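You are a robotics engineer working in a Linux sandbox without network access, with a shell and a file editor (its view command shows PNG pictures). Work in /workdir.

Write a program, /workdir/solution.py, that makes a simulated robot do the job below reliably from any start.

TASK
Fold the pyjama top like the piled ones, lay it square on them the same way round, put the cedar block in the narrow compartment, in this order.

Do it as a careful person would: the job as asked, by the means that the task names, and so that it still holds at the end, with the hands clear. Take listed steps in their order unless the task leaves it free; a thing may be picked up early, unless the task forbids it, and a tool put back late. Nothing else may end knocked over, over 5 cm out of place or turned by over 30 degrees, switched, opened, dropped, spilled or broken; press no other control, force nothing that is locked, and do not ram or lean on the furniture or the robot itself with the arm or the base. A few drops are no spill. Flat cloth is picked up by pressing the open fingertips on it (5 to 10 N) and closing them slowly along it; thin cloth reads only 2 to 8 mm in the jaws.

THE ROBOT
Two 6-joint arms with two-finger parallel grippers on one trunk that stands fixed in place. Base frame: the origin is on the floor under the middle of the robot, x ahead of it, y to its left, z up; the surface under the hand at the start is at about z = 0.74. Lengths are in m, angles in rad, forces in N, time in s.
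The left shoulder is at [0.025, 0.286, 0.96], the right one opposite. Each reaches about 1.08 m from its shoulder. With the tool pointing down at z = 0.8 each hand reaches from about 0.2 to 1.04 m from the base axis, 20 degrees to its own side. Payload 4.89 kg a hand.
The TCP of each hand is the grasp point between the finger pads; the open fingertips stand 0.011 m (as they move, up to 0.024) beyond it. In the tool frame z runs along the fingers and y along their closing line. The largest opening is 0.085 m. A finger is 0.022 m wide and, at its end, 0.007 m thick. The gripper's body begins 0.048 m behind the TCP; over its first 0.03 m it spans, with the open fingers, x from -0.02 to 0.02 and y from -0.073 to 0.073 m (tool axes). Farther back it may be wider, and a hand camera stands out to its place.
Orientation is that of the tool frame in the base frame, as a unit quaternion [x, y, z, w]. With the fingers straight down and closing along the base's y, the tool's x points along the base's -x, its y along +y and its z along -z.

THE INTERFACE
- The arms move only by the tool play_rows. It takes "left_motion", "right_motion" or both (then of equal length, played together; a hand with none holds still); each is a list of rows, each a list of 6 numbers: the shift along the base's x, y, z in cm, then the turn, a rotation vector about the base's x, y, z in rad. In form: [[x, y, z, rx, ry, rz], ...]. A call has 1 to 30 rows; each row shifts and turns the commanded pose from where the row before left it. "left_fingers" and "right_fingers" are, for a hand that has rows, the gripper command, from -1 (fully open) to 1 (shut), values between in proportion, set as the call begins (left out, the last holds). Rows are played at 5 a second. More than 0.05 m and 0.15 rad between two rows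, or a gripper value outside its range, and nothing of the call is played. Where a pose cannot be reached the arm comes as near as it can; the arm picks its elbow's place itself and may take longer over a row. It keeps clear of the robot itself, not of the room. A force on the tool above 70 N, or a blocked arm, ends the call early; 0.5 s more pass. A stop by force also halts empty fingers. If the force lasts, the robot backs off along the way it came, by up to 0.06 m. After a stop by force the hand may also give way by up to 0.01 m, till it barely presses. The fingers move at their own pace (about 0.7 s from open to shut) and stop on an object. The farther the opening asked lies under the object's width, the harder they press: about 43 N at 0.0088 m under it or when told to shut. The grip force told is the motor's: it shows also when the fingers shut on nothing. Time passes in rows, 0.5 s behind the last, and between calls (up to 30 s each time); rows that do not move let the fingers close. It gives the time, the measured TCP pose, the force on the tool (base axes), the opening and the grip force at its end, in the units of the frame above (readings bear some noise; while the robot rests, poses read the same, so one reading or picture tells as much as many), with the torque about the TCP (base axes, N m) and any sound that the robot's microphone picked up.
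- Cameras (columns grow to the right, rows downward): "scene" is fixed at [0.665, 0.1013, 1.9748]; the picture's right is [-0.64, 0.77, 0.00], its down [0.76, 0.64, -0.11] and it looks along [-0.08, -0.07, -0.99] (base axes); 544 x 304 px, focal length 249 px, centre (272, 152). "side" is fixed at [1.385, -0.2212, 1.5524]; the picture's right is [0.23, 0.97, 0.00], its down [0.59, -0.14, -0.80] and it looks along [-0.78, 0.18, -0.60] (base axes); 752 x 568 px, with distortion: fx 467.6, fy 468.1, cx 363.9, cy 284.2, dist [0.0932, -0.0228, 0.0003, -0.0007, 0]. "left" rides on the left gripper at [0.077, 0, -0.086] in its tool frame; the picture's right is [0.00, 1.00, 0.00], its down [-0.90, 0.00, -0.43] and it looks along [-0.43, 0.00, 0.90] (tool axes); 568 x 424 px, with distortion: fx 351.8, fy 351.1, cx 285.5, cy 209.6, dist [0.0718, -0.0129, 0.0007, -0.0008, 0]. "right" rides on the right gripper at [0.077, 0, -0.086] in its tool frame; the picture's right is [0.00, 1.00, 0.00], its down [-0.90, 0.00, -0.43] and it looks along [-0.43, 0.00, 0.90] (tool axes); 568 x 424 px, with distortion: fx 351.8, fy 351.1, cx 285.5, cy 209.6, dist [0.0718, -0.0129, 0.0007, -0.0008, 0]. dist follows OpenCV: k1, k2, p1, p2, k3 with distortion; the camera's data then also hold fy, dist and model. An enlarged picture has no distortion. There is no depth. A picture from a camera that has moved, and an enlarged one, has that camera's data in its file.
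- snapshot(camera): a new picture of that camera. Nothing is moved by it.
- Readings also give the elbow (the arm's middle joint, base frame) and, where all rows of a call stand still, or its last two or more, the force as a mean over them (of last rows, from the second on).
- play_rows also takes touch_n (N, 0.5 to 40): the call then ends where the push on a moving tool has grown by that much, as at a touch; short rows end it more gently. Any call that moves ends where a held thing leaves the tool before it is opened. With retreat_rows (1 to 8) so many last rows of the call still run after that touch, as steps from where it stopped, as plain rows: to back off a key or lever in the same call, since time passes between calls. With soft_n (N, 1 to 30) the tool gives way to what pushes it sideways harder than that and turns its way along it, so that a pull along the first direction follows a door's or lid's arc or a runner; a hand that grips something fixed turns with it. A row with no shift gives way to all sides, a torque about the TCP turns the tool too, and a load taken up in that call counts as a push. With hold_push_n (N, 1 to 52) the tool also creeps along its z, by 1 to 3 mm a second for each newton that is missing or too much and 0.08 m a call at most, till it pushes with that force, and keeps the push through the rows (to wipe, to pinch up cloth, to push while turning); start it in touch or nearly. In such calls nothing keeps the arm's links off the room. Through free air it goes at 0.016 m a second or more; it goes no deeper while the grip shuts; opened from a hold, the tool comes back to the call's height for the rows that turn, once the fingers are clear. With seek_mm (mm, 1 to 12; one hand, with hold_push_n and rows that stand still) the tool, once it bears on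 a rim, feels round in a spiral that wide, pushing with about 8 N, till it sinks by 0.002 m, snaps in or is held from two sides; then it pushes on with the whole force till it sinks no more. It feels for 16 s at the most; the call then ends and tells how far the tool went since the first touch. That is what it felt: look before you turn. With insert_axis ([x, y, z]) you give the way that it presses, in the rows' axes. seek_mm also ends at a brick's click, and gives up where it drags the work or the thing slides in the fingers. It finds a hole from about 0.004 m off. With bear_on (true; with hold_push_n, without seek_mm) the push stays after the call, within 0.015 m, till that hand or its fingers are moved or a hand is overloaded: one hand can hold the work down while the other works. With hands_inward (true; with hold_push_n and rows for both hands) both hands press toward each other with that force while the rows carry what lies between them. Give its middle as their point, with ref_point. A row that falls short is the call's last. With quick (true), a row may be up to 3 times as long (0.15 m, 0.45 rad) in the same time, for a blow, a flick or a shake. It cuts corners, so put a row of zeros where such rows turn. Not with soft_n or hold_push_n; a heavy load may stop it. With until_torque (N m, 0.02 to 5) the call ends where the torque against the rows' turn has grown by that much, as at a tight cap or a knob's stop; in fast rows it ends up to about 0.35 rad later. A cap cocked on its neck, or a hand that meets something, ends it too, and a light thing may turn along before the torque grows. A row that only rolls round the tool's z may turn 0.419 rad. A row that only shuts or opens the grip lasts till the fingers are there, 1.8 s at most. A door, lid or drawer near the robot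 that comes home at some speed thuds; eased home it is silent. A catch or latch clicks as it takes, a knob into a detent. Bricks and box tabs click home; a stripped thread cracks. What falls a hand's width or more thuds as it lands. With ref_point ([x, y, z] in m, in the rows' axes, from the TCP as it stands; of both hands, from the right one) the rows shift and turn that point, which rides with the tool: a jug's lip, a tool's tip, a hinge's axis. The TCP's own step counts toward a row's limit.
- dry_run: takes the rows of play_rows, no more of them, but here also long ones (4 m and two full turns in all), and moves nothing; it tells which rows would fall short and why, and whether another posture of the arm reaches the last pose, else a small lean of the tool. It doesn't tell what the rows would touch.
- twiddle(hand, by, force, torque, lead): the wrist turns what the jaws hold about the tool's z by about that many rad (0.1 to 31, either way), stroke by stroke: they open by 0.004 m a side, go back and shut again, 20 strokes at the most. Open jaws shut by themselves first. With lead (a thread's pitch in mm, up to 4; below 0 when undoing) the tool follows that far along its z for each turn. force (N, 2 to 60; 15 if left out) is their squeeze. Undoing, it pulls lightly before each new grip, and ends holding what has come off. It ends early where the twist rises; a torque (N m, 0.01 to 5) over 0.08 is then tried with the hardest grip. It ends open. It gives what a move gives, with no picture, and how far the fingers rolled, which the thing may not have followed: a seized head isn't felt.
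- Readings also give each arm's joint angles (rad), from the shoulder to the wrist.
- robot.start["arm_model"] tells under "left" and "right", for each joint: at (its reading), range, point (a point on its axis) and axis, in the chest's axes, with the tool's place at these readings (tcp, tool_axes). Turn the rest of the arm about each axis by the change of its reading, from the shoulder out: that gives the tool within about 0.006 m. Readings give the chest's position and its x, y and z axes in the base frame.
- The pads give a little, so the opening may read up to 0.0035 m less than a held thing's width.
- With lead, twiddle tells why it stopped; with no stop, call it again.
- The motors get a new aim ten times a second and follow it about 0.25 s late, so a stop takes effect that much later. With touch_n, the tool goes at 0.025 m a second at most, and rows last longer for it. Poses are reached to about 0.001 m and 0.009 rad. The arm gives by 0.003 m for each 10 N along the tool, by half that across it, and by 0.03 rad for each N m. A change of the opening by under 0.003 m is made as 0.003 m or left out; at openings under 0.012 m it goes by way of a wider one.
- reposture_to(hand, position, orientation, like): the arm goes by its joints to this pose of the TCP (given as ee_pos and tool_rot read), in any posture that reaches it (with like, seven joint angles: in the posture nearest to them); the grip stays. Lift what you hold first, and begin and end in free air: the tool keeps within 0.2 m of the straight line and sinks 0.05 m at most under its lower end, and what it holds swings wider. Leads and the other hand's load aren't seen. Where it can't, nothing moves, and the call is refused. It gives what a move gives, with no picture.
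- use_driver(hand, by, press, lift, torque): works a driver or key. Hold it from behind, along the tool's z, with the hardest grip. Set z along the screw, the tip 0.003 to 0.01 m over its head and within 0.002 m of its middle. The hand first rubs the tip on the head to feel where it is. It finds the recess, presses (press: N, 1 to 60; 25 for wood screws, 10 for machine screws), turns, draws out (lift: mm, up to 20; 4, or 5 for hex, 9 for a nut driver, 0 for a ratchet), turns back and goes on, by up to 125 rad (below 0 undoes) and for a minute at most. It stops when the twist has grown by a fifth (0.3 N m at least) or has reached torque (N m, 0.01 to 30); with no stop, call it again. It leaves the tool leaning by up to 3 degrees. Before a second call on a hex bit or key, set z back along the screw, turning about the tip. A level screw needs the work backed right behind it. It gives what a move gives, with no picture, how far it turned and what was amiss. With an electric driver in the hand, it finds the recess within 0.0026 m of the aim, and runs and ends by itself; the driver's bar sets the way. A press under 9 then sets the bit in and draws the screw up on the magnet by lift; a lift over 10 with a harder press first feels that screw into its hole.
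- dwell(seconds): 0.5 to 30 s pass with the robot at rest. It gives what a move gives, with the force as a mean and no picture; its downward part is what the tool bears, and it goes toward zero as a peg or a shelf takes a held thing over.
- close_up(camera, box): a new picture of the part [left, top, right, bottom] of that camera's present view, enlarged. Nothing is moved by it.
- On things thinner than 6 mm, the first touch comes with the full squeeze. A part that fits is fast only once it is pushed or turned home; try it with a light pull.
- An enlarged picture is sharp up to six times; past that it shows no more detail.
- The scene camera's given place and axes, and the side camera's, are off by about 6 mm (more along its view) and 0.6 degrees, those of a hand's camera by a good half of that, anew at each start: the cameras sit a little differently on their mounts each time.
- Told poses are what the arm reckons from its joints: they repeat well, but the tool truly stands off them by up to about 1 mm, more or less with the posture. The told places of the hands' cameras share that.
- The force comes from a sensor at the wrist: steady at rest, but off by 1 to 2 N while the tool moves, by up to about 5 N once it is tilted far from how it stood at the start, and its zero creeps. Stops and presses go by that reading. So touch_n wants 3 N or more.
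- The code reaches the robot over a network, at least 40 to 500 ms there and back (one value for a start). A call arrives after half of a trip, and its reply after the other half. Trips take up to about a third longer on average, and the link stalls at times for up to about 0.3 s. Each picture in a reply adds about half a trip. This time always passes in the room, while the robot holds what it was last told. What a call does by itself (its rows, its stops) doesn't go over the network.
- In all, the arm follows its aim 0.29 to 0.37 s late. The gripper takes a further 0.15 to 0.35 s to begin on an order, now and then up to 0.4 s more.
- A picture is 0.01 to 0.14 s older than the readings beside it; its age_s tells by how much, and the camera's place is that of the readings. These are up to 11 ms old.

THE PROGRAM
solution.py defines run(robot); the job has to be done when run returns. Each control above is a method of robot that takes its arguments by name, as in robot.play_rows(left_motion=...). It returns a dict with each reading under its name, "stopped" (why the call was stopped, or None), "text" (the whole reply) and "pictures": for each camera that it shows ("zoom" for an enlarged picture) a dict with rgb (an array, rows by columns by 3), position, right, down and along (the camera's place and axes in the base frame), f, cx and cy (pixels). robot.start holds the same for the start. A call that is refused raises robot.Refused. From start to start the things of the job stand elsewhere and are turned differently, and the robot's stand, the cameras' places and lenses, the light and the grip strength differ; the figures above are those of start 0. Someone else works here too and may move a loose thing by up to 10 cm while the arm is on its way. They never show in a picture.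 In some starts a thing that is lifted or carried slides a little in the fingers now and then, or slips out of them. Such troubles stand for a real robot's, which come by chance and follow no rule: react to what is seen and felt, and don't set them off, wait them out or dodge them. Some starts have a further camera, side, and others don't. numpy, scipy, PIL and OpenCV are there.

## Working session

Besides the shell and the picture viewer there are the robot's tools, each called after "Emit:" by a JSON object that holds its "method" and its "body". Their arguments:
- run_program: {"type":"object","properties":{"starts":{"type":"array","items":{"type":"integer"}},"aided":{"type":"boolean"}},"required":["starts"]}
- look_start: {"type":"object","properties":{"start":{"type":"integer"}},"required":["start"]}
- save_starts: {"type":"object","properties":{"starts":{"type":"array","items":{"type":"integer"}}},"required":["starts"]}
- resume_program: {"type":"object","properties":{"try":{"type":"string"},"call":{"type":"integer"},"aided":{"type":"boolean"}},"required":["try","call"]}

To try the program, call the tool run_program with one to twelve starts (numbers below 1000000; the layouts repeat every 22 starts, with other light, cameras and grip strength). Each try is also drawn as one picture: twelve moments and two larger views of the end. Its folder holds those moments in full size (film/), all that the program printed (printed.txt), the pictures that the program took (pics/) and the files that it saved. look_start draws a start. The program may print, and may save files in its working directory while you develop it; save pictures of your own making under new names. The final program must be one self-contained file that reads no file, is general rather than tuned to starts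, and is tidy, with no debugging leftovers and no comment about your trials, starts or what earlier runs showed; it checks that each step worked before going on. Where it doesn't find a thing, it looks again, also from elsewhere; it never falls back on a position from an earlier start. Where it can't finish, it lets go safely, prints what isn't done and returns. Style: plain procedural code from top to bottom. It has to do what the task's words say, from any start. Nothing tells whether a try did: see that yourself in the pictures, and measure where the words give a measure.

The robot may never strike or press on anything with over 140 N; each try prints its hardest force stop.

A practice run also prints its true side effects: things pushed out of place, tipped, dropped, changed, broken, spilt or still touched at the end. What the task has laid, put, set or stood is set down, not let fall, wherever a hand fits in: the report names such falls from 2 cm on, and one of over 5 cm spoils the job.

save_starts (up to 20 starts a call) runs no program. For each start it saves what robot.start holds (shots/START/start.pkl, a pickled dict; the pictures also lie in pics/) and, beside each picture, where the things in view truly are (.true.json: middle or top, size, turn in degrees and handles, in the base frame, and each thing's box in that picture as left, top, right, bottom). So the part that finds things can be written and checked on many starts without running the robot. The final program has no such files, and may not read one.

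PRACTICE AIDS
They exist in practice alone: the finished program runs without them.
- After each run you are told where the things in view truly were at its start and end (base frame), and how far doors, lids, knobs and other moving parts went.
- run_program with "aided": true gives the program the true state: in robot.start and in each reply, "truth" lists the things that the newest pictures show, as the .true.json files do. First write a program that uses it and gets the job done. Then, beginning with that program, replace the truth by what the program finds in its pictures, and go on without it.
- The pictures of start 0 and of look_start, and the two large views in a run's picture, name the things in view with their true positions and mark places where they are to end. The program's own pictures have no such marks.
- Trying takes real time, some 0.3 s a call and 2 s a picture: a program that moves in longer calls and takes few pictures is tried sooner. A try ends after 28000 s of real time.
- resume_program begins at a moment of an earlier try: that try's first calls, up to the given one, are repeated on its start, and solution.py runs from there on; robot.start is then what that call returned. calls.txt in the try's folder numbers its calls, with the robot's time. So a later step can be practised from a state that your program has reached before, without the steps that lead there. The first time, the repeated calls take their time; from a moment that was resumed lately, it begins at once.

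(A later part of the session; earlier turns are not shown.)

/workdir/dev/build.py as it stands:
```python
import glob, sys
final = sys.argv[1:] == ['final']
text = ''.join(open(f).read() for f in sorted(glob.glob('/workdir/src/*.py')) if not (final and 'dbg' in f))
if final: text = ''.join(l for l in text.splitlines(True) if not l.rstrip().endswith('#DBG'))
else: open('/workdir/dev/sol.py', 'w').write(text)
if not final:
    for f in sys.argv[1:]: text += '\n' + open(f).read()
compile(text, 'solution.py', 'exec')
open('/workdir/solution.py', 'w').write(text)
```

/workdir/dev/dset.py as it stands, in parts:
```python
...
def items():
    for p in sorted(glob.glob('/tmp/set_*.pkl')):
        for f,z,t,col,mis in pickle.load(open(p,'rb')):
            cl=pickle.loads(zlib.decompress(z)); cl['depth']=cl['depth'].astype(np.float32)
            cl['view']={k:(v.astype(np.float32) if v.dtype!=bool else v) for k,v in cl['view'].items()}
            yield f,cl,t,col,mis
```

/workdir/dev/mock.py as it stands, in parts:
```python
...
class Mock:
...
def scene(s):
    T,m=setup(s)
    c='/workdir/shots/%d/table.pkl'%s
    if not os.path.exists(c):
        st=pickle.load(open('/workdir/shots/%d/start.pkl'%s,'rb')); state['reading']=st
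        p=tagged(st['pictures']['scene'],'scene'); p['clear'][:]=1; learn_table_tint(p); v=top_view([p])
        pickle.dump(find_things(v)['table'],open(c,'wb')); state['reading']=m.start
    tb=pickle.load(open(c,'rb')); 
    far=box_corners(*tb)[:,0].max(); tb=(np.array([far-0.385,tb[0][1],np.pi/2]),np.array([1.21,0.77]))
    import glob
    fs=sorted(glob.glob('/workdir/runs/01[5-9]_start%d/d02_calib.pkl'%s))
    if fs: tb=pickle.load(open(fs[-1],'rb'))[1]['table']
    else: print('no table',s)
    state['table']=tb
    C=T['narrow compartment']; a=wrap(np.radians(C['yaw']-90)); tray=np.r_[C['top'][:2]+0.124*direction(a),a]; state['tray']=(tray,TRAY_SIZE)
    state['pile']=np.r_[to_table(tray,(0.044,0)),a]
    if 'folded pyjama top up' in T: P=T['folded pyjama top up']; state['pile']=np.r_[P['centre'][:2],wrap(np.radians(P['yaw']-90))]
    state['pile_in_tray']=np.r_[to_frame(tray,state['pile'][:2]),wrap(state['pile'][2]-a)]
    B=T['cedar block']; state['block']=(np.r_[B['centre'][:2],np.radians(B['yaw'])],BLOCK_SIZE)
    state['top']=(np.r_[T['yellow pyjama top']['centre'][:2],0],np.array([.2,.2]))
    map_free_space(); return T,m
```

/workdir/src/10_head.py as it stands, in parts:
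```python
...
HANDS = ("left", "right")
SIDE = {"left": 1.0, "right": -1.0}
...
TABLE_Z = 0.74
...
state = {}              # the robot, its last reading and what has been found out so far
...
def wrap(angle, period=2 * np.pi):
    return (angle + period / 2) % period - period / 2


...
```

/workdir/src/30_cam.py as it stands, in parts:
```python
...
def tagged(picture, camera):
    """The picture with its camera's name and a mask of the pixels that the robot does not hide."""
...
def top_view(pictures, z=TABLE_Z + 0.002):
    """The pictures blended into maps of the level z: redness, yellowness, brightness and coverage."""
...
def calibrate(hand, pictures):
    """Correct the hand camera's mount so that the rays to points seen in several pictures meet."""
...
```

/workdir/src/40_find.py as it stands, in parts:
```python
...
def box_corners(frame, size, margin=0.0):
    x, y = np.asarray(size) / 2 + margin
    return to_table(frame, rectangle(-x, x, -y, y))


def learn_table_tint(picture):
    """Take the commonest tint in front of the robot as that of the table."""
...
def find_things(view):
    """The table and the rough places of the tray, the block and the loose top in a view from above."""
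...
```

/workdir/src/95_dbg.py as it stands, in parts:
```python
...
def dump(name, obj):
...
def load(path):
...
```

Emit:
{"method": "run_program", "body": {"starts": [20,21,66,70,74,82,84,107,81,76,99,71], "aided": false}}

```text
start 20: the program ran to its end; ended at 2029 s after 956 calls; force stops 0; side effects: none; picture: runs/027_start20/film.png
truly, at the start (base frame, m): yellow pyjama top middle [0.812, -0.466, 0.775], its own corners (two of the hem, then the upper outer ends) [[0.879, -0.495, 0.742], [0.825, -0.473, 0.741], [0.809, -0.367, 0.745], [0.847, -0.547, 0.741]], the middle of its top edge [0.729, -0.409, 0.742], 19% lying open; cedar block middle [0.931, 0.582, 0.751], turned -46.0 degrees; narrow compartment top [0.85, 0.373, 0.746], turned 94.0 degrees; linen tray middle [0.974, 0.382, 0.751], turned 94.0 degrees
truly, at the end (base frame, m): yellow pyjama top middle [0.707, -0.012, 0.754], its own corners (two of the hem, then the upper outer ends) [[0.816, -0.025, 0.743], [0.815, 0.009, 0.742], [0.721, -0.018, 0.764], [0.718, 0.021, 0.758]], the middle of its top edge [0.801, -0.013, 0.742], 23% lying open; cedar block middle [0.931, 0.582, 0.751], turned -46.0 degrees; narrow compartment top [0.847, 0.374, 0.746], turned 94.0 degrees
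ut
 927.0 s  spread the top (shoulders), since its collar does not show
 958.5 s  spread the top (hem), since its collar does not show
 989.4 s  spread the top (shoulders), since a sleeve is not spread
1009.9 s  spread the top (smooth), since it is off its bed
1013.2 s  folding one side in
1037.2 s  folding the other side in
1064.2 s  folding the hem up
1112.1 s  not yet: the folded top is not of the piled ones' size
1143.6 s  spread the top (draw), since its collar does not show
1176.0 s  spread the top (draw), since its collar does not show
1208.5 s  spread the top (ends), since its collar does not show
1240.0 s  spread the top (shoulders), since it is not drawn out
1276.2 s  spread the top (shoulders), since it is not drawn out
1297.1 s  spread the top (smooth), since its collar does not show
1300.4 s  folding one side in
1320.0 s  folding the other side in
1342.2 s  folding the hem up
1371.5 s  sliding the tray within reach of both hands
1406.6 s  laying the top on the pile
1406.6 s  not yet: the pile is too far away for both hands
1412.0 s  pushing the tray back
1475.4 s  spread the top (draw), since its collar does not show
1508.8 s  spread the top (draw), since its collar does not show
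1539.6 s  spread the top (ends), since its collar does not show
1573.2 s  spread the top (shoulders), since it is not drawn out
1606.7 s  spread the top (shoulders), since its collar does not show
1636.9 s  spread the top (hem), since its collar does not show
1663.3 s  spread the top (shoulders), since a sleeve is not spread
1687.1 s  spread the top (smooth), since its collar is curled
1690.4 s  folding one side in
1710.0 s  folding the other side in
1751.8 s  folding the hem up
1774.6 s  not yet: the folded top is not of the piled ones' size
1809.0 s  spread the top (draw), since its collar does not show
1838.5 s  spread the top (draw), since its collar does not show
1869.0 s  spread the top (ends), since its collar does not show
1898.9 s  spread the top (hem), since its collar does not show
1929.7 s  spread the top (shoulders), since its front is up
1951.4 s  spread the top (smooth), since it is off its bed
1954.7 s  folding one side in
1974.4 s  folding the other side in
1994.0 s  folding the hem up
2025.2 s  not yet: both hands cannot reach the pile
2025.2 s  the top did not come to lie neatly on the pile
2028.5 s  not done: the top is not lying folded on the pile
2028.5 s  not done: the cedar block is not in the narrow compartment
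2028.5 s  the hands are at rest

start 21: the program ran to its end; ended at 1999 s after 849 calls; force stops 0; side effects: none; picture: runs/027_start21/film.png
truly, at the start (base frame, m): yellow pyjama top middle [0.821, -0.473, 0.775], its own corners (two of the hem, then the upper outer ends) [[0.893, -0.46, 0.742], [0.837, -0.471, 0.741], [0.763, -0.393, 0.745], [0.896, -0.521, 0.741]], the middle of its top edge [0.721, -0.473, 0.742], 18% lying open; cedar block middle [0.888, 0.561, 0.751], turned -40.0 degrees; narrow compartment top [0.844, 0.388, 0.746], turned 86.0 degrees
truly, at the end (base frame, m): yellow pyjama top middle [0.721, 0.002, 0.753], its own corners (two of the hem, then the upper outer ends) [[0.83, -0.014, 0.744], [0.826, 0.02, 0.744], [0.724, -0.012, 0.761], [0.736, 0.047, 0.753]], the middle of its top edge [0.823, 0.004, 0.743], 25% lying open; cedar block middle [0.888, 0.561, 0.751], turned -40.0 degrees; narrow compartment top [0.844, 0.388, 0.746], turned 86.0 degrees

 776.8 s  spread the top (ends), since its collar does not show
 809.3 s  spread the top (shoulders), since its front is up
 845.6 s  spread the top (shoulders), since it is not drawn out
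 872.5 s  spread the top (smooth), since it is off its bed
 876.9 s  folding one side in
 900.1 s  folding the other side in
 925.6 s  folding the hem up
 958.6 s  not yet: both hands cannot reach the pile
 998.5 s  spread the top (draw), since its collar does not show
1036.8 s  spread the top (draw), since its collar does not show
1065.8 s  spread the top (shoulders), since its front is up
1094.8 s  spread the top (ends), since its collar does not show
1127.9 s  spread the top (shoulders), since it is not drawn out
1162.6 s  spread the top (shoulders), since its front is up
1189.3 s  spread the top (smooth), since it is off its bed
1192.8 s  folding one side in
1218.5 s  folding the other side in
1266.2 s  folding the hem up
1298.5 s  not yet: both hands cannot reach the pile
1340.2 s  spread the top (draw), since its collar does not show
1375.1 s  spread the top (draw), since its collar does not show
1410.4 s  spread the top (ends), since its collar does not show
1444.2 s  spread the top (shoulders), since its front is up
1478.3 s  spread the top (shoulders), since it is not drawn out
1505.1 s  spread the top (smooth), since it is off its bed
1508.6 s  folding one side in
1534.4 s  folding the other side in
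1555.7 s  folding the hem up
1588.8 s  not yet: both hands cannot reach the pile
1629.9 s  spread the top (draw), since its collar does not show
1660.3 s  spread the top (draw), since its collar does not show
1694.3 s  spread the top (ends), since its collar does not show
1727.1 s  spread the top (hem), since its collar does not show
1756.8 s  spread the top (shoulders), since its front is up
1790.8 s  spread the top (shoulders), since its collar does not show
1817.7 s  spread the top (smooth), since its collar does not show
1852.1 s  spread the top (hem), since its collar does not show
1885.2 s  spread the top (shoulders), since it is not drawn out
1912.1 s  spread the top (smooth), since it is off its bed
1915.6 s  folding one side in
1943.2 s  folding the other side in
1967.3 s  folding the hem up
1995.1 s  not yet: both hands cannot reach the pile
1995.1 s  the top did not come to lie neatly on the pile
1998.6 s  not done: the top is not lying folded on the pile
1998.6 s  not done: the cedar block is not in the narrow compartment
1998.6 s  the hands are at rest

start 66: the program ran to its end; ended at 426 s after 209 calls; force stops 0; side effects: none; picture: runs/027_start66/film.png
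truly, at the start (base frame, m): yellow pyjama top middle [0.598, -0.488, 0.775], its own corners (two of the hem, then the upper outer ends) [[0.665, -0.516, 0.742], [0.611, -0.495, 0.741], [0.591, -0.39, 0.745], [0.635, -0.569, 0.741]], the middle of its top edge [0.512, -0.435, 0.742], 18% lying open; cedar block middle [0.757, 0.507, 0.751], turned -177.0 degrees; narrow compartment top [0.61, 0.318, 0.746], turned 94.0 degrees; linen tray middle [0.734, 0.327, 0.751], turned 94.0 degrees; folded pyjama top middle [0.778, 0.327, 0.777], turned 95.0 degrees; folded pyjama top middle [0.764, 0.331, 0.756], turned 93.0 degrees
truly, at the end (base frame, m): yellow pyjama top middle [0.793, 0.325, 0.8], its own corners (two of the hem, then the upper outer ends) [[0.715, 0.256, 0.79], [0.712, 0.369, 0.796], [0.751, 0.282, 0.799], [0.742, 0.353, 0.808]], the middle of its top edge [0.673, 0.317, 0.789], 30% lying open; cedar block middle [0.608, 0.317, 0.757], turned 94.0 degrees; narrow compartment top [0.609, 0.318, 0.746], turned 94.0 degrees
  16.6 s  left camera: 218 points agree on its mount
  16.6 s  right camera: 200 points agree on its mount
  51.2 s  spread the top (draw), since its collar does not show
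  83.0 s  spread the top (draw), since its collar does not show
 115.8 s  spread the top (ends), since its collar does not show
 149.2 s  spread the top (ends), since its collar does not show
 181.5 s  spread the top (hem), since its collar does not show
 215.2 s  spread the top (shoulders), since its front is up
 236.7 s  spread the top (smooth), since it is off its bed
 240.1 s  folding one side in
 265.1 s  folding the other side in
 286.8 s  folding the hem up
 318.1 s  sliding the tray within reach of both hands
 344.9 s  laying the top on the pile
 376.9 s  the top's edges lie within 13 mm of the pile's, its collar 3 mm off the middle, and 5 mm stick out
 376.9 s  pushing the tray back
 426.4 s  the hands are at rest

start 70: the program ran to its end; ended at 1047 s after 484 calls; force stops 0; side effects: none; picture: runs/027_start70/film.png
truly, at the start (base frame, m): yellow pyjama top middle [0.768, 0.512, 0.775], its own corners (two of the hem, then the upper outer ends) [[0.696, 0.511, 0.742], [0.754, 0.514, 0.741], [0.812, 0.423, 0.745], [0.703, 0.572, 0.741]], the middle of its top edge [0.868, 0.495, 0.742], 19% lying open; cedar block middle [0.575, -0.606, 0.751], turned -8.0 degrees; narrow compartment top [0.672, -0.396, 0.746], turned -95.0 degrees; folded pyjama top middle [0.504, -0.378, 0.777], turned -94.0 degrees; folded pyjama top middle [0.514, -0.39, 0.756], turned -96.0 degrees; linen tray middle [0.548, -0.385, 0.751], turned -95.0 degrees
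truly, at the end (base frame, m): yellow pyjama top middle [0.492, -0.385, 0.801], its own corners (two of the hem, then the upper outer ends) [[0.589, -0.358, 0.798], [0.565, -0.452, 0.794], [0.546, -0.361, 0.799], [0.526, -0.426, 0.812]], the middle of its top edge [0.61, -0.393, 0.789], 29% lying open; cedar block middle [0.672, -0.397, 0.757], turned 85.0 degrees; narrow compartment top [0.672, -0.396, 0.746], turned -95.0 degrees; folded pyjama top middle [0.504, -0.378, 0.777], turned -94.0 degrees; folded pyjama top middle [0.514, -0.39, 0.756], turned -96.0 degrees
  15.5 s  left camera: 107 points agree on its mount
  15.5 s  right camera: 121 points agree on its mount
  54.9 s  spread the top (draw), since its collar does not show
  88.4 s  spread the top (draw), since its collar does not show
 120.9 s  spread the top (ends), since its collar does not show
 149.4 s  spread the top (shoulders), since its front is up
 181.9 s  spread the top (shoulders), since its collar does not show
 213.6 s  spread the top (draw), since its collar does not show
 246.8 s  spread the top (ends), since its collar does not show
 276.2 s  spread the top (shoulders), since it is not drawn out
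 301.4 s  spread the top (smooth), since its collar does not show
 332.8 s  spread the top (shoulders), since its collar is curled
 353.7 s  spread the top (smooth), since its collar does not show
 389.0 s  spread the top (hem), since its collar does not show
 417.6 s  spread the top (shoulders), since it is not drawn out
 439.7 s  spread the top (smooth), since its collar does not show
 473.8 s  spread the top (hem), since its collar does not show
 477.1 s  folding one side in
 501.6 s  folding the other side in
 521.6 s  folding the hem up
 556.9 s  laying the top on the pile
 591.3 s  the top's edges lie within 10 mm of the pile's, its collar 15 mm off the middle, and 13 mm stick out
 591.3 s  not yet: the top on the pile is not square
 606.8 s  fetching the top from the tray
 678.8 s  spread the top (draw), since its collar does not show
 712.6 s  spread the top (shoulders), since it is not drawn out
 744.4 s  spread the top (shoulders), since its collar does not show
 773.7 s  spread the top (draw), since its collar does not show
 805.4 s  spread the top (ends), since its collar does not show
 837.0 s  spread the top (hem), since its collar does not show
 869.2 s  spread the top (shoulders), since it is not drawn out
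 890.6 s  spread the top (smooth), since it is off its bed
 893.8 s  folding one side in
 914.0 s  folding the other side in
 940.2 s  folding the hem up
 975.5 s  laying the top on the pile
1016.6 s  the top's edges lie within 15 mm of the pile's, its collar 8 mm off the middle, and 4 mm stick out
1046.9 s  the hands are at rest

start 74: the program ran to its end; ended at 536 s after 258 calls; force stops 0; side effects: none; picture: runs/027_start74/film.png
truly, at the start (base frame, m): yellow pyjama top middle [0.651, 0.547, 0.775], its own corners (two of the hem, then the upper outer ends) [[0.583, 0.523, 0.742], [0.637, 0.543, 0.741], [0.721, 0.477, 0.745], [0.57, 0.583, 0.741]], the middle of its top edge [0.751, 0.563, 0.742], 19% lying open; cedar block middle [0.471, -0.505, 0.751], turned -152.0 degrees; narrow compartment top [0.569, -0.292, 0.746], turned -90.0 degrees; folded pyjama top middle [0.401, -0.289, 0.777], turned -89.0 degrees; linen tray middle [0.445, -0.292, 0.751], turned -90.0 degrees; folded pyjama top middle [0.412, -0.297, 0.756], turned -91.0 degrees
truly, at the end (base frame, m): yellow pyjama top middle [0.381, -0.285, 0.8], its own corners (two of the hem, then the upper outer ends) [[0.475, -0.229, 0.798], [0.473, -0.343, 0.794], [0.422, -0.244, 0.802], [0.406, -0.268, 0.801]], the middle of its top edge [0.493, -0.277, 0.789], 28% lying open; cedar block middle [0.564, -0.292, 0.757], turned -91.0 degrees; narrow compartment top [0.567, -0.291, 0.746], turned -91.0 degrees; folded pyjama top middle [0.399, -0.285, 0.777], turned -90.0 degrees
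  15.4 s  left camera: 99 points agree on its mount
  15.4 s  right camera: 80 points agree on its mount
  55.6 s  spread the top (draw), since its collar does not show
  90.7 s  spread the top (draw), since its collar does not show
 121.5 s  spread the top (ends), since its collar does not show
 150.4 s  spread the top (ends), since its collar does not show
 183.7 s  spread the top (draw), since its collar does not show
 215.5 s  spread the top (ends), since its collar does not show
 245.4 s  spread the top (hem), since its collar does not show
 274.2 s  spread the top (shoulders), since its front is up
 298.7 s  spread the top (smooth), since its collar is curled
 331.7 s  spread the top (shoulders), since its collar is curled
 352.7 s  spread the top (smooth), since it is off its bed
 355.9 s  folding one side in
 380.4 s  folding the other side in
 401.5 s  folding the hem up
 432.4 s  sliding the tray within reach of both hands
 457.1 s  laying the top on the pile
 487.8 s  the top's edges lie within 8 mm of the pile's, its collar 6 mm off the middle, and 5 mm stick out
 487.8 s  pushing the tray back
 536.3 s  the hands are at rest

start 82: the program ran to its end; ended at 450 s after 223 calls; force stops 0; side effects: none; picture: runs/027_start82/film.png
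truly, at the start (base frame, m): yellow pyjama top middle [0.691, 0.517, 0.775], its own corners (two of the hem, then the upper outer ends) [[0.623, 0.493, 0.742], [0.677, 0.513, 0.741], [0.761, 0.447, 0.745], [0.61, 0.553, 0.741]], the middle of its top edge [0.791, 0.533, 0.742], 19% lying open; cedar block middle [0.451, -0.559, 0.751], turned 67.0 degrees; narrow compartment top [0.647, -0.331, 0.746], turned -86.0 degrees; folded pyjama top middle [0.479, -0.34, 0.777], turned -85.0 degrees; linen tray middle [0.523, -0.34, 0.751], turned -86.0 degrees; folded pyjama top middle [0.492, -0.343, 0.756], turned -87.0 degrees
truly, at the end (base frame, m): yellow pyjama top middle [0.464, -0.346, 0.8], its own corners (two of the hem, then the upper outer ends) [[0.551, -0.273, 0.796], [0.562, -0.374, 0.801], [0.497, -0.299, 0.802], [0.503, -0.375, 0.81]], the middle of its top edge [0.578, -0.342, 0.789], 29% lying open; cedar block middle [0.646, -0.332, 0.757], turned 94.0 degrees; narrow compartment top [0.647, -0.331, 0.746], turned -86.0 degrees; folded pyjama top middle [0.479, -0.34, 0.777], turned -85.0 degrees
  14.7 s  left camera: 237 points agree on its mount
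  14.7 s  right camera: 122 points agree on its mount
  55.8 s  spread the top (draw), since its collar does not show
  91.5 s  spread the top (draw), since its collar does not show
 123.6 s  spread the top (ends), since its collar does not show
 152.6 s  spread the top (shoulders), since its front is up
 186.7 s  spread the top (shoulders), since its front is up
 206.6 s  spread the top (smooth), since its collar does not show
 241.4 s  spread the top (hem), since its collar does not show
 270.0 s  spread the top (shoulders), since a sleeve is not spread
 289.3 s  spread the top (smooth), since its collar does not show
 292.4 s  folding one side in
 317.1 s  folding the other side in
 342.5 s  folding the hem up
 374.1 s  laying the top on the pile
 404.5 s  the top's edges lie within 12 mm of the pile's, its collar 17 mm off the middle, and 4 mm stick out
 416.7 s  once more: the cedar block is not in the fingers
 450.0 s  the hands are at rest

start 84: the program ran to its end; ended at 455 s after 231 calls; force stops 0; side effects: none; picture: runs/027_start84/film.png
truly, at the start (base frame, m): yellow pyjama top middle [0.693, 0.375, 0.775], its own corners (two of the hem, then the upper outer ends) [[0.624, 0.397, 0.742], [0.679, 0.381, 0.741], [0.706, 0.277, 0.745], [0.65, 0.453, 0.741]], the middle of its top edge [0.782, 0.328, 0.742], 19% lying open; cedar block middle [0.48, -0.673, 0.751], turned -16.0 degrees; narrow compartment top [0.565, -0.49, 0.746], turned -91.0 degrees; folded pyjama top middle [0.397, -0.484, 0.777], turned -90.0 degrees; folded pyjama top middle [0.407, -0.492, 0.756], turned -92.0 degrees; linen tray middle [0.441, -0.488, 0.751], turned -91.0 degrees
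truly, at the end (base frame, m): yellow pyjama top middle [0.383, -0.492, 0.8], its own corners (two of the hem, then the upper outer ends) [[0.463, -0.448, 0.794], [0.454, -0.551, 0.797], [0.42, -0.457, 0.796], [0.426, -0.545, 0.812]], the middle of its top edge [0.501, -0.494, 0.789], 29% lying open; cedar block middle [0.564, -0.488, 0.757], turned 90.0 degrees; narrow compartment top [0.564, -0.489, 0.746], turned -90.0 degrees; folded pyjama top middle [0.396, -0.485, 0.777], turned -89.0 degrees; folded pyjama top middle [0.406, -0.493, 0.756], turned -92.0 degrees; linen tray middle [0.44, -0.489, 0.751], turned -90.0 degrees
  15.7 s  left camera: 113 points agree on its mount
  15.7 s  right camera: 205 points agree on its mount
  53.3 s  spread the top (draw), since its collar does not show
  82.2 s  spread the top (draw), since its collar does not show
 111.4 s  spread the top (ends), since its collar does not show
 143.7 s  spread the top (shoulders), since its front is up
 169.3 s  spread the top (smooth), since its collar is curled
 196.6 s  spread the top (shoulders), since its collar is curled
 216.4 s  spread the top (smooth), since its collar is curled
 249.0 s  spread the top (shoulders), since its collar is curled
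 269.4 s  spread the top (smooth), since its collar does not show
 272.8 s  folding one side in
 295.4 s  folding the other side in
 315.9 s  folding the hem up
 341.9 s  sliding the tray within reach of both hands
 370.6 s  laying the top on the pile
 403.1 s  the top's edges lie within 12 mm of the pile's, its collar 14 mm off the middle, and 4 mm stick out
 403.1 s  pushing the tray back
 454.8 s  the hands are at rest

start 107: the program ran to its end; ended at 886 s after 416 calls; force stops 0; side effects: none; picture: runs/027_start107/film.png
truly, at the start (base frame, m): yellow pyjama top middle [0.913, 0.532, 0.775], its own corners (two of the hem, then the upper outer ends) [[0.841, 0.525, 0.742], [0.898, 0.533, 0.741], [0.964, 0.448, 0.745], [0.842, 0.586, 0.741]], the middle of its top edge [1.013, 0.525, 0.742], 19% lying open; cedar block middle [0.708, -0.509, 0.751], turned 178.0 degrees; narrow compartment top [0.805, -0.319, 0.746], turned -86.0 degrees; folded pyjama top middle [0.637, -0.329, 0.777], turned -84.0 degrees; folded pyjama top middle [0.651, -0.333, 0.756], turned -87.0 degrees; linen tray middle [0.681, -0.329, 0.751], turned -86.0 degrees
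truly, at the end (base frame, m): yellow pyjama top middle [0.62, -0.322, 0.8], its own corners (two of the hem, then the upper outer ends) [[0.716, -0.294, 0.793], [0.691, -0.404, 0.794], [0.655, -0.271, 0.797], [0.66, -0.368, 0.801]], the middle of its top edge [0.731, -0.299, 0.789], 28% lying open; cedar block middle [0.799, -0.319, 0.757], turned -89.0 degrees; narrow compartment top [0.8, -0.318, 0.746], turned -89.0 degrees
  17.1 s  left camera: 189 points agree on its mount
  17.1 s  right camera: 170 points agree on its mount
  67.5 s  spread the top (draw), since its collar does not show
 100.4 s  spread the top (draw), since its collar does not show
 129.9 s  spread the top (ends), since its collar does not show
 159.5 s  spread the top (hem), since its collar does not show
 186.5 s  spread the top (shoulders), since its front is up
 217.3 s  spread the top (shoulders), since its collar does not show
 237.7 s  spread the top (smooth), since its collar does not show
 270.1 s  spread the top (hem), since its collar does not show
 302.6 s  spread the top (shoulders), since a sleeve is not spread
 322.6 s  spread the top (smooth), since its collar does not show
 325.8 s  folding one side in
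 352.4 s  folding the other side in
 416.7 s  not yet: the fingers hold no cloth
 434.0 s  fetching the top from the tray
 501.3 s  spread the top (draw), since its collar does not show
 533.6 s  spread the top (draw), since its collar does not show
 558.4 s  spread the top (ends), since its collar does not show
 589.6 s  spread the top (hem), since its collar does not show
 618.4 s  spread the top (shoulders), since its front is up
 649.0 s  spread the top (shoulders), since its collar does not show
 673.5 s  spread the top (smooth), since its collar does not show
 704.7 s  spread the top (shoulders), since its collar is curled
 729.3 s  spread the top (smooth), since its collar does not show
 733.5 s  folding one side in
 761.5 s  folding the other side in
 787.5 s  folding the hem up
 824.0 s  laying the top on the pile
 854.3 s  the top's edges lie within 4 mm of the pile's, its collar 14 mm off the middle, and 4 mm stick out
 885.9 s  the hands are at rest

start 81: the program ran to its end; ended at 917 s after 422 calls; force stops 0; side effects: none; picture: runs/027_start81/film.png
truly, at the start (base frame, m): yellow pyjama top middle [0.724, -0.495, 0.775], its own corners (two of the hem, then the upper outer ends) [[0.791, -0.523, 0.742], [0.737, -0.503, 0.741], [0.719, -0.397, 0.745], [0.76, -0.576, 0.741]], the middle of its top edge [0.639, -0.441, 0.742], 19% lying open; cedar block middle [0.904, 0.518, 0.751], turned -70.0 degrees; narrow compartment top [0.774, 0.329, 0.746], turned 94.0 degrees; linen tray middle [0.898, 0.337, 0.751], turned 94.0 degrees
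truly, at the end (base frame, m): yellow pyjama top middle [0.957, 0.336, 0.8], its own corners (two of the hem, then the upper outer ends) [[0.883, 0.28, 0.796], [0.861, 0.391, 0.802], [0.926, 0.283, 0.796], [0.901, 0.379, 0.802]], the middle of its top edge [0.841, 0.325, 0.789], 28% lying open; cedar block middle [0.78, 0.328, 0.757], turned -86.0 degrees; narrow compartment top [0.777, 0.329, 0.746], turned 94.0 degrees
  15.2 s  left camera: 292 points agree on its mount
  15.2 s  right camera: 181 points agree on its mount
  73.9 s  spread the top (draw), since its collar does not show
 103.6 s  spread the top (draw), since its collar does not show
 136.6 s  spread the top (draw), since its collar does not show
 167.3 s  spread the top (ends), since its collar does not show
 201.3 s  spread the top (hem), since its collar does not show
 235.4 s  spread the top (draw), since its collar does not show
 266.2 s  spread the top (draw), since its collar does not show
 293.6 s  spread the top (ends), since its collar does not show
 319.4 s  spread the top (ends), since its collar does not show
 349.9 s  spread the top (draw), since its collar does not show
 387.7 s  spread the top (draw), since its collar does not show
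 420.0 s  spread the top (ends), since its collar does not show
 447.4 s  spread the top (draw), since its collar does not show
 479.1 s  spread the top (ends), since its collar does not show
 512.3 s  spread the top (hem), since its collar does not show
 536.5 s  once more: stopped in row 11 (right hand): the held thing left the tool; the commanded pose is now the measured one
 580.8 s  spread the top (draw), since its collar does not show
 614.5 s  spread the top (draw), since its collar does not show
 642.3 s  spread the top (ends), since its collar does not show
 670.5 s  spread the top (shoulders), since it is not drawn out
 695.1 s  spread the top (smooth), since it is off its bed
 698.5 s  folding one side in
 719.9 s  folding the other side in
 741.9 s  folding the hem up
 772.6 s  sliding the tray within reach of both hands
 805.4 s  laying the top on the pile
 836.6 s  the top's edges lie within 10 mm of the pile's, its collar 3 mm off the middle, and 10 mm stick out
 836.6 s  pushing the tray back
 917.0 s  the hands are at rest

start 76: the program ran to its end; ended at 815 s after 415 calls; force stops 0; side effects: none; picture: runs/027_start76/film.png
truly, at the start (base frame, m): yellow pyjama top middle [0.638, -0.537, 0.775], its own corners (two of the hem, then the upper outer ends) [[0.71, -0.529, 0.742], [0.653, -0.537, 0.741], [0.586, -0.453, 0.745], [0.709, -0.591, 0.741]], the middle of its top edge [0.538, -0.531, 0.742], 19% lying open; cedar block middle [0.813, 0.502, 0.751], turned -141.0 degrees; narrow compartment top [0.736, 0.285, 0.746], turned 93.0 degrees; linen tray middle [0.86, 0.291, 0.751], turned 93.0 degrees; folded pyjama top middle [0.904, 0.29, 0.777], turned 94.0 degrees; folded pyjama top middle [0.891,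 0.295, 0.756], turned 92.0 degrees
truly, at the end (base frame, m): yellow pyjama top middle [0.918, 0.287, 0.799], its own corners (two of the hem, then the upper outer ends) [[0.832, 0.254, 0.795], [0.814, 0.355, 0.797], [0.887, 0.245, 0.796], [0.857, 0.315, 0.798]], the middle of its top edge [0.804, 0.282, 0.789], 30% lying open; cedar block middle [0.74, 0.288, 0.757], turned -89.0 degrees; narrow compartment top [0.738, 0.283, 0.746], turned 91.0 degrees
  17.7 s  left camera: 218 points agree on its mount
  17.7 s  right camera: 186 points agree on its mount
  53.5 s  spread the top (draw), since its collar does not show
  86.6 s  spread the top (draw), since its collar does not show
 121.2 s  spread the top (ends), since its collar does not show
 148.6 s  spread the top (shoulders), since its front is up
 176.2 s  spread the top (smooth), since it is off its bed
 181.0 s  folding one side in
 212.1 s  folding the other side in
 237.7 s  folding the hem up
 265.9 s  sliding the tray within reach of both hands
 295.8 s  laying the top on the pile
 329.6 s  the top's edges lie within 15 mm of the pile's, its collar 9 mm off the middle, and 10 mm stick out
 329.6 s  not yet: the top on the pile stands out
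 348.8 s  fetching the top from the tray
 390.9 s  pushing the tray back
 446.3 s  spread the top (draw), since its collar does not show
 477.2 s  spread the top (draw), since its collar does not show
 505.2 s  spread the top (ends), since its collar does not show
 535.6 s  spread the top (shoulders), since it is not drawn out
 558.5 s  spread the top (smooth), since it is off its bed
 589.0 s  spread the top (shoulders), since a sleeve is not spread
 613.7 s  spread the top (smooth), since it is off its bed
 618.4 s  folding one side in
 646.5 s  folding the other side in
 672.9 s  folding the hem up
 700.5 s  sliding the tray within reach of both hands
 730.1 s  laying the top on the pile
 763.9 s  the top's edges lie within 12 mm of the pile's, its collar 0 mm off the middle, and 6 mm stick out
 763.9 s  pushing the tray back
 814.7 s  the hands are at rest

start 99: the program ran to its end; ended at 1268 s after 545 calls; force stops 0; side effects: none; picture: runs/027_start99/film.png
truly, at the start (base frame, m): yellow pyjama top middle [0.676, 0.383, 0.775], its own corners (two of the hem, then the upper outer ends) [[0.604, 0.394, 0.742], [0.661, 0.387, 0.741], [0.705, 0.289, 0.745], [0.621, 0.453, 0.741]], the middle of its top edge [0.771, 0.351, 0.742], 19% lying open; cedar block middle [0.413, -0.663, 0.751], turned 157.0 degrees; narrow compartment top [0.555, -0.489, 0.746], turned -94.0 degrees
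truly, at the end (base frame, m): yellow pyjama top middle [0.376, -0.477, 0.801], its own corners (two of the hem, then the upper outer ends) [[0.462, -0.442, 0.795], [0.462, -0.537, 0.794], [0.427, -0.429, 0.797], [0.42, -0.532, 0.808]], the middle of its top edge [0.49, -0.474, 0.789], 27% lying open; cedar block middle [0.553, -0.487, 0.757], turned -94.0 degrees; narrow compartment top [0.553, -0.488, 0.746], turned -94.0 degrees; folded pyjama top middle [0.385, -0.474, 0.777], turned -92.0 degrees; folded pyjama top middle [0.395, -0.485, 0.756], turned -95.0 degrees; linen tray middle [0.429, -0.48, 0.751], turned -94.0 degrees
ollar does not show
  92.7 s  spread the top (draw), since its collar does not show
 127.1 s  spread the top (ends), since its collar does not show
 157.3 s  spread the top (shoulders), since its front is up
 184.7 s  spread the top (smooth), since its collar is curled
 219.4 s  spread the top (shoulders), since its collar is curled
 246.3 s  spread the top (smooth), since its collar does not show
 249.6 s  folding one side in
 273.5 s  folding the other side in
 300.2 s  folding the hem up
 331.8 s  sliding the tray within reach of both hands
 363.7 s  laying the top on the pile
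 391.6 s  not yet: stopped in row 3 (left hand): the arm was blocked (arm near the other arm); the commanded pose is now the measured one
 394.8 s  not yet: a hand fell short of its goal
 396.9 s  fetching the top from the tray
 398.0 s  not yet: a hand fell short of its goal
 399.1 s  fetching the top from the tray
 400.2 s  not yet: a hand fell short of its goal
 401.3 s  fetching the top from the tray
 445.8 s  pushing the tray back
 498.7 s  spread the top (draw), since its collar does not show
 534.2 s  spread the top (draw), since its collar does not show
 571.4 s  spread the top (ends), since its collar does not show
 607.7 s  spread the top (hem), since its collar does not show
 644.5 s  spread the top (shoulders), since its front is up
 680.2 s  spread the top (smooth), since it is not drawn out
 711.5 s  spread the top (shoulders), since it is not drawn out
 734.3 s  spread the top (smooth), since its collar does not show
 737.6 s  folding one side in
 760.0 s  folding the other side in
 785.5 s  folding the hem up
 816.4 s  not yet: the folded top is not of the piled ones' size
 859.1 s  spread the top (draw), since its collar does not show
 895.2 s  spread the top (draw), since its collar does not show
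 928.6 s  spread the top (ends), since its collar does not show
 962.5 s  spread the top (ends), since its collar does not show
 991.8 s  spread the top (hem), since its collar does not show
1020.7 s  spread the top (shoulders), since it is not drawn out
1043.1 s  spread the top (smooth), since its collar does not show
1047.2 s  folding one side in
1078.8 s  folding the other side in
1107.3 s  folding the hem up
1136.8 s  sliding the tray within reach of both hands
1171.6 s  laying the top on the pile
1210.0 s  the top's edges lie within 5 mm of the pile's, its collar 2 mm off the middle, and 6 mm stick out
1210.0 s  pushing the tray back
1267.7 s  the hands are at rest

start 71: the program ran to its end; ended at 707 s after 353 calls; force stops 0; side effects: none; picture: runs/027_start71/film.png
truly, at the start (base frame, m): yellow pyjama top middle [0.535, -0.409, 0.775], its own corners (two of the hem, then the upper outer ends) [[0.608, -0.414, 0.742], [0.55, -0.411, 0.741], [0.5, -0.317, 0.745], [0.595, -0.474, 0.741]], the middle of its top edge [0.438, -0.383, 0.742], 18% lying open; cedar block middle [0.768, 0.628, 0.751], turned 125.0 degrees; narrow compartment top [0.641, 0.433, 0.746], turned 93.0 degrees; folded pyjama top middle [0.809, 0.438, 0.777], turned 94.0 degrees; linen tray middle [0.766, 0.439, 0.751], turned 93.0 degrees
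truly, at the end (base frame, m): yellow pyjama top middle [0.821, 0.426, 0.799], its own corners (two of the hem, then the upper outer ends) [[0.748, 0.368, 0.796], [0.733, 0.46, 0.797], [0.795, 0.37, 0.798], [0.768, 0.469, 0.804]], the middle of its top edge [0.704, 0.41, 0.789], 28% lying open; cedar block middle [0.637, 0.429, 0.757], turned 93.0 degrees; narrow compartment top [0.639, 0.428, 0.746], turned 93.0 degrees
  15.4 s  left camera: 213 points agree on its mount
  15.4 s  right camera: 134 points agree on its mount
  56.5 s  spread the top (draw), since its collar does not show
  86.5 s  spread the top (draw), since its collar does not show
 119.7 s  spread the top (draw), since its collar does not show
 148.0 s  spread the top (draw), since its collar does not show
 179.2 s  spread the top (ends), since its collar does not show
 210.6 s  spread the top (shoulders), since it is not drawn out
 233.9 s  spread the top (smooth), since its collar does not show
 239.2 s  folding one side in
 265.9 s  folding the other side in
 291.1 s  folding the hem up
 314.4 s  not yet: the folded top is not of the piled ones' size
 346.5 s  spread the top (draw), since its collar does not show
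 378.9 s  spread the top (draw), since its collar does not show
 409.9 s  spread the top (shoulders), since it is not drawn out
 440.6 s  spread the top (hem), since its collar does not show
 476.4 s  spread the top (shoulders), since its front is up
 503.9 s  spread the top (smooth), since its collar is curled
 509.2 s  folding one side in
 532.4 s  folding the other side in
 559.7 s  folding the hem up
 589.8 s  sliding the tray within reach of both hands
 621.4 s  laying the top on the pile
 654.8 s  the top's edges lie within 16 mm of the pile's, its collar 15 mm off the middle, and 6 mm stick out
 654.8 s  pushing the tray back
 706.6 s  the hands are at rest
```

```bash
cd /workdir; grep -v "spread the top\|folding" runs/027_start20/printed.txt; echo; grep -v "spread the top\|folding" runs/027_start21/printed.txt; ls runs/027_start20/pics | wc -l;  ls runs/027_start20/pics | head -30 | tr '\n' ' '; cat runs/027_start20/pics/$(ls runs/027_start20/pics | grep left.json | sed -n 2p) | head -c 900; cat dev/layouts.py; cat dev/plans.sh
```

```text
  15.1 s  left camera: 377 points agree on its mount
  15.1 s  right camera: 86 points agree on its mount
 455.5 s  not yet: both hands cannot reach the pile
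 769.1 s  not yet: the folded top is not of the piled ones' size
1112.1 s  not yet: the folded top is not of the piled ones' size
1371.5 s  sliding the tray within reach of both hands
1406.6 s  laying the top on the pile
1406.6 s  not yet: the pile is too far away for both hands
1412.0 s  pushing the tray back
1774.6 s  not yet: the folded top is not of the piled ones' size
2025.2 s  not yet: both hands cannot reach the pile
2025.2 s  the top did not come to lie neatly on the pile
2028.5 s  not done: the top is not lying folded on the pile
2028.5 s  not done: the cedar block is not in the narrow compartment
2028.5 s  the hands are at rest

  20.2 s  left camera: 241 points agree on its mount
  20.2 s  right camera: 150 points agree on its mount
 277.6 s  not yet: both hands cannot reach the pile
 665.9 s  not yet: both hands cannot reach the pile
 958.6 s  not yet: both hands cannot reach the pile
1298.5 s  not yet: both hands cannot reach the pile
1588.8 s  not yet: both hands cannot reach the pile
1995.1 s  not yet: both hands cannot reach the pile
1995.1 s  the top did not come to lie neatly on the pile
1998.6 s  not done: the top is not lying folded on the pile
1998.6 s  not done: the cedar block is not in the narrow compartment
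1998.6 s  the hands are at rest
398
000_left.json 000_left.png 000_right.json 000_right.png 000_scene.json 000_scene.png 000_side.json 000_side.png 002_left.json 002_left.png 003_right.json 003_right.png 006_left.json 006_left.png 007_right.json 007_right.png 009_left.json 009_left.png 010_right.json 010_right.png 013_left.json 013_left.png 014_right.json 014_right.png 016_left.json 016_left.png 017_right.json 017_right.png 019_left.json 019_left.png {"position": [0.2218, 0.2984, 1.3111], "right": [-0.0003, 1.0, -0.0018], "down": [0.9014, 0.001, 0.4329], "along": [0.4329, -0.0015, -0.9014], "f": 351.8, "cx": 285.5, "cy": 209.6, "fy": 351.1, "dist": [0.0718, -0.0129, 0.0007, -0.0008, 0], "model": "radial", "age_s": 0.033}import json,glob,numpy as np
def layout(s):
    T={}
    for f in glob.glob(f'/workdir/shots/{s}/pics/*.true.json'):
        for t in json.load(open(f))['things']:
            n=t['name']
            if n=='folded pyjama top': n+=' up' if t['centre'][2]>0.77 else ' low'
            T[n]=t
    return T
cd /workdir; (python3 dev/t_plans.py 0 1 2 3 4 5 6 7 8 9 > /tmp/a.txt 2>&1 &  python3 dev/t_plans.py 10 11 12 13 14 15 16 17 18 19 > /tmp/b.txt 2>&1; wait); cat /tmp/a.txt /tmp/b.txt | sed -e 's/ m0\.[0-9]*//g' -e 's/ |//g' -e 's/ 0\.\([0-9][0-9]\)/ .\1/g' | paste - - | tr -s ' \t' ' '
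```

Emit:
{"method": "save_starts", "body": {"starts": [20,21]}}

```text
shots/20: start.pkl, pics/000_scene.true.json, pics/000_right.true.json, pics/000_left.true.json, pics/000_side.true.json
shots/21: start.pkl, pics/000_scene.true.json, pics/000_right.true.json, pics/000_left.true.json, pics/000_side.true.json
```

```bash
cd /workdir; python3 - <<'E'
import cv2,numpy as np
a=cv2.imread('runs/027_start20/pics/000_scene.png'); b=cv2.imread('runs/027_start21/pics/000_scene.png')
cv2.imwrite('/tmp/m.png',np.hstack([a,b]))
E
cat > dev/replay.py <<'E'
"""Rebuild the state of an unaided run from its saved pictures."""
import sys,glob,json; sys.path.insert(0,'/workdir/dev')
from mock import *
def pic(path):
    d=json.load(open(path[:-4]+'.json')); d={k:(np.array(v) if isinstance(v,list) else v) for k,v in d.items()}
    d['rgb']=cv2.imread(path)[:,:,::-1].copy(); cam=path.split('_')[-1][:-4]
    for h in HANDS:
        state['reading'][h+'_ee_pos']=np.array([0.0,0.9*SIDE[h],1.4])
    return tagged(d,cam)
def hand_pics(run): return [f for f in sorted(glob.glob('/workdir/runs/%s/pics/*.png'%run)) if ('left' in f or 'right' in f) and '/000_' not in f]
def survey_of(run):
    m=Mock(); state.clear(); state.update(robot=m,reading=m.start,mounts={},table_tint={},shut={h:False for h in HANDS})
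    fs=hand_pics(run); ps=[pic(f) for f in fs[:4]]
    for p in ps[2:]: learn_table_tint(p)
    view=top_view(ps,TABLE_Z+0.01); found=find_things(view); state.update(found)
    for h in HANDS: calibrate(h,[pic(f) for f in fs[4:12] if h in f])
    return fs,found,view
if __name__=='__main__':
    for r in sys.argv[1:]:
        fs,found,view=survey_of(r); print(r,found, box_corners(*found['table']))
E
python3 dev/build.py; python3 dev/replay.py 027_start20 027_start21; cat dev/t_plans.py
```

```text
[   1   0.0] left camera: 377 points agree on its mount
[   1   0.0] mount left [-0.2944  2.1326  1.0501  0.3944 -0.0461  1.3998] 622 357
[   1   0.0] right camera: 86 points agree on its mount
[   1   0.0] mount right [ 3.1704  0.0548 -0.7521 -0.0273  2.2488  0.8301] 326 14
027_start20 {'table': (array([ 0.793 ,  0.026 , -1.5708]), array([1.22, 0.77])), 'tray': (array([0.9861, 0.3825, 0.0697]), array([0.3658, 0.2288])), 'top': (array([ 0.8292, -0.4744, -1.1071]), array([0.2469, 0.1825])), 'block': (array([0.9397, 0.5675, 0.3948]), array([0.0772, 0.0477]))} [[ 0.408  0.636]
 [ 0.408 -0.584]
 [ 1.178 -0.584]
 [ 1.178  0.636]]
[   2   0.0] left camera: 241 points agree on its mount
[   2   0.0] mount left [ 0.9942  0.1786 -0.256   6.4219 -1.9715  2.1591] 541 213
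[   2   0.0] right camera: 150 points agree on its mount
[   2   0.0] mount right [-0.1571 -0.4997  0.0066  6.499   0.9472 -3.4418] 354 93
027_start21 {'table': (array([ 0.802 ,  0.035 , -1.5708]), array([1.214, 0.772])), 'tray': (array([ 0.9926,  0.3802, -0.0768]), array([0.3675, 0.233 ])), 'top': (array([ 0.845, -0.469,  0.   ]), array([0.29, 0.17])), 'block': (array([0.9153, 0.5545, 0.3948]), array([0.0809, 0.0545]))} [[ 0.416  0.642]
 [ 0.416 -0.572]
 [ 1.188 -0.572]
 [ 1.188  0.642]]
import sys; sys.path.insert(0,'/workdir/dev')
from mock import *
import traceback
VAR['snaps']=False
quiet=lambda *a: None
logs=[]
sol.dbg=lambda *a: logs.append(a); sol.say=quiet
def tryit(name,f):
    logs.clear(); t=time.time()
    try: f(); g=[l for l in logs if l[0]=='grips']; sh=[l for l in logs if l[0]=='short by']
    except Failed as e: return '%s FAIL(%s)'%(name,str(e)[:22])
    return '%s %s%s'%(name,('%.2f m%.3f'%(max(g[0][1]),g[0][2])) if g else '',' short %.2f'%sh[0][1] if sh else '')
for s in map(int,sys.argv[1:]):
    T,m=scene(s); t0=time.time(); choose_beds(); t0=time.time()-t0; bed=state['bed']; cb=state['cross_bed']
    out=['%.1fs '%t0+'s%d near %.2f pile %s bed %s room %.3f cross %s'%(s,state['table'][0][0]-0.385,state['pile'].round(2),bed.round(2),min(map_values(state['room'],to_table(bed,along_line(OUTLINE,0.02,True)-[x,0])).min() for x in (0,SMOOTHING)),cb.round(2))]
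    flat=fake_cloth(to_table(bed,OUTLINE)); crossc=fake_cloth(to_table(cb,OUTLINE))
    res=[]
    res.append(tryit('resh',lambda: spread_by_shoulders(flat,bed,to_table(bed,SHOULDER*BOTH_SIDES))))
    res.append(tryit('cross',lambda: spread_by_shoulders(crossc,cb,to_table(cb,SHOULDER*BOTH_SIDES))))
    sf=sol.shows_front; sol.shows_front=lambda c,f: True
    res.append(tryit('crossF',lambda: spread_by_shoulders(crossc,cb,to_table(cb,SHOULDER*BOTH_SIDES))))
    res.append(tryit('bedF',lambda: spread_by_shoulders(flat,bed,to_table(bed,SHOULDER*BOTH_SIDES))))
    sol.shows_front=sf
    pre=np.r_[to_table(bed,(-SMOOTHING,0)),bed[2]]; res.append(tryit('smooth',lambda: smooth_by_hem(fake_cloth(to_table(pre,OUTLINE)),pre)))
    res.append(tryit('hem',lambda: spread_by_hem(fake_cloth(to_table(pre,OUTLINE)),to_table(pre,HEM_CORNER*BOTH_SIDES))))
    res.append(tryit('s0',lambda: fold_over(plan_side_fold(bed,CUFF,HEM_CORNER),0)))
    res.append(tryit('s1',lambda: fold_over(plan_side_fold(bed,CUFF*[1,-1],HEM_CORNER*[1,-1]),0)))
    res.append(tryit('fh',lambda: fold_over(plan_hem_fold(bed,to_frame(bed,end_spots(fake_cloth(to_table(bed,rectangle(0,LENGTH,-.087,.087))),bed,LENGTH,0.015))),0)))
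    spots=to_table(bed,[0.215,0.072]*BOTH_SIDES)
    def lay():
        pl=tray_place_for(spots,bed[2],0.225); out[0]+=' draw %.2f'%np.linalg.norm(pl[:2]-state['tray'][0][:2]); state['tray']=pl,TRAY_SIZE; logs.clear(); lay_packet(fake_cloth(to_table(bed,rectangle(0,0.225,-.09,.09))),bed,0.225)
    res.append(tryit('lay',lay))
    print(out[0]); print('    ',' | '.join(res),flush=True)
```

View /tmp/m.png

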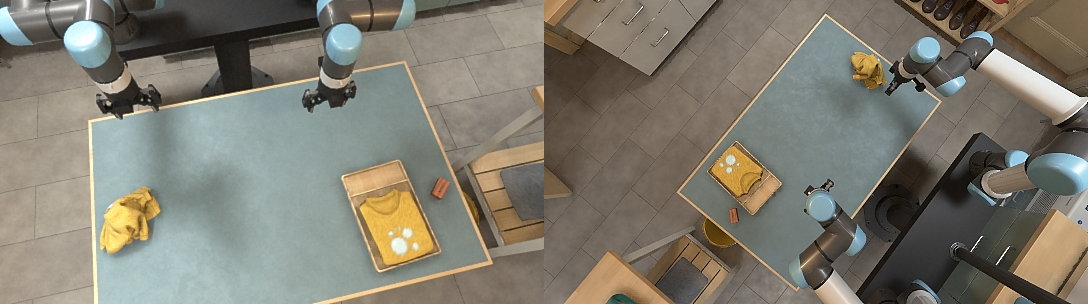

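```bash
cd /workdir; python3 - <<'E'
import sys; sys.path.insert(0,'/workdir/dev')
from replay import *
sol.dbg=sol.say=lambda *a: None
for s in (20,21):
    fs,found,view=survey_of('027_start%d'%s); pickle.dump(found['table'],open('/workdir/shots/%d/table2.pkl'%s,'wb'))
t=open('/workdir/dev/mock.py').read()
if 'table2' not in t: open('/workdir/dev/mock.py','w').write(t.replace("    else: print('no table',s)","    else: tb=pickle.load(open('/workdir/shots/%d/table2.pkl'%s,'rb'))"))
E
python3 - <<'E'
import sys; sys.path.insert(0,'/workdir/dev')
from mock import *
rows=[]
for s in range(22):
    T,m=scene(s); tb=state['table'][0]; tr=state['tray'][0]; sg=np.sign(np.cos(tr[2]))
    rows.append((sg,s,tb[0]-0.385,tb[1],*(sg*(tr[:2]-tb[:2])),np.degrees(wrap(tr[2],np.pi)),*(sg*(state['block'][0][:2]-tb[:2])),*(sg*(state['top'][0][:2]-tb[:2])),*state['pile'][:2],*state['table'][1]))
print('A/B s near ty | tray dx dy ang | block | top | pile')
for r in sorted(rows): print('%2d %2d  %.2f %5.2f | %.3f %.3f %4.1f | %.2f %.2f | %5.2f %5.2f | %.2f %5.2f | %.2f %.2f'%r)
E
```

```text
A/B s near ty | tray dx dy ang | block | top | pile
-1  4  0.31 -0.03 | 0.150 0.353 -5.0 | 0.12 0.57 | -0.07 -0.54 | 0.50 -0.38 | 1.21 0.77
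-1  8  0.21  0.06 | 0.148 0.357  0.0 | 0.12 0.57 | -0.06 -0.48 | 0.40 -0.29 | 1.21 0.76
-1 11  0.21 -0.13 | 0.167 0.348 -4.0 | 0.18 0.53 | -0.08 -0.51 | 0.39 -0.48 | 1.20 0.77
-1 16  0.26  0.02 | 0.118 0.359  4.0 | 0.19 0.58 | -0.05 -0.50 | 0.48 -0.34 | 1.21 0.77
-1 18  0.25 -0.13 | 0.196 0.361 -1.0 | 0.16 0.55 | -0.06 -0.50 | 0.40 -0.48 | 1.21 0.85
-1 19  0.46  0.02 | 0.167 0.344  4.0 | 0.14 0.53 | -0.07 -0.52 | 0.64 -0.33 | 1.22 0.77
 1  0  0.21 -0.01 | 0.137 0.342  4.0 | 0.16 0.52 |  0.00 -0.47 | 0.78  0.33 | 1.21 0.77
 1  1  0.27 -0.06 | 0.178 0.344 -3.0 | 0.13 0.56 | -0.02 -0.48 | 0.87  0.28 | 1.22 0.78
 1  2  0.26 -0.02 | 0.129 0.352  6.0 | 0.23 0.57 | -0.01 -0.47 | 0.82  0.34 | 1.22 0.77
 1  3  0.21 -0.06 | 0.127 0.355 -6.0 | 0.12 0.58 |  0.02 -0.49 | 0.77  0.29 | 1.23 0.77
 1  5  0.21  0.08 | 0.169 0.358  3.0 | 0.17 0.55 | -0.06 -0.49 | 0.81  0.44 | 1.21 0.77
 1  6  0.31  0.04 | 0.176 0.346 -6.0 | 0.19 0.55 | -0.03 -0.47 | 0.91  0.37 | 1.22 0.77
 1  7  0.21 -0.07 | 0.134 0.355  1.0 | 0.22 0.56 |  0.03 -0.49 | 0.77  0.28 | 1.22 0.77
 1  9  0.21 -0.12 | 0.144 0.356 -4.0 | 0.13 0.54 |  0.02 -0.48 | 0.78  0.23 | 1.20 0.76
 1 10  0.31 -0.07 | 0.165 0.358  3.0 | 0.12 0.57 | -0.06 -0.47 | 0.90  0.29 | 1.22 0.77
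 1 12  0.21 -0.02 | 0.120 0.364 -1.0 | 0.15 0.54 | -0.09 -0.51 | 0.76  0.34 | 1.21 0.77
 1 13  0.26 -0.02 | 0.174 0.357 -3.0 | 0.21 0.55 |  0.03 -0.49 | 0.86  0.34 | 1.22 0.77
 1 14  0.31  0.03 | 0.159 0.352  0.0 | 0.21 0.52 | -0.02 -0.49 | 0.90  0.38 | 1.22 0.77
 1 15  0.37 -0.02 | 0.147 0.354  4.0 | 0.15 0.53 | -0.03 -0.48 | 0.94  0.34 | 1.22 0.77
 1 17  0.26 -0.02 | 0.166 0.356 -2.0 | 0.19 0.55 | -0.07 -0.49 | 0.86  0.33 | 1.21 0.77
 1 20  0.41  0.03 | 0.181 0.356  4.0 | 0.14 0.56 |  0.02 -0.49 | 1.02  0.38 | 1.22 0.77
 1 21  0.42  0.03 | 0.166 0.344 -4.0 | 0.09 0.53 |  0.02 -0.51 | 1.01  0.38 | 1.21 0.77
```

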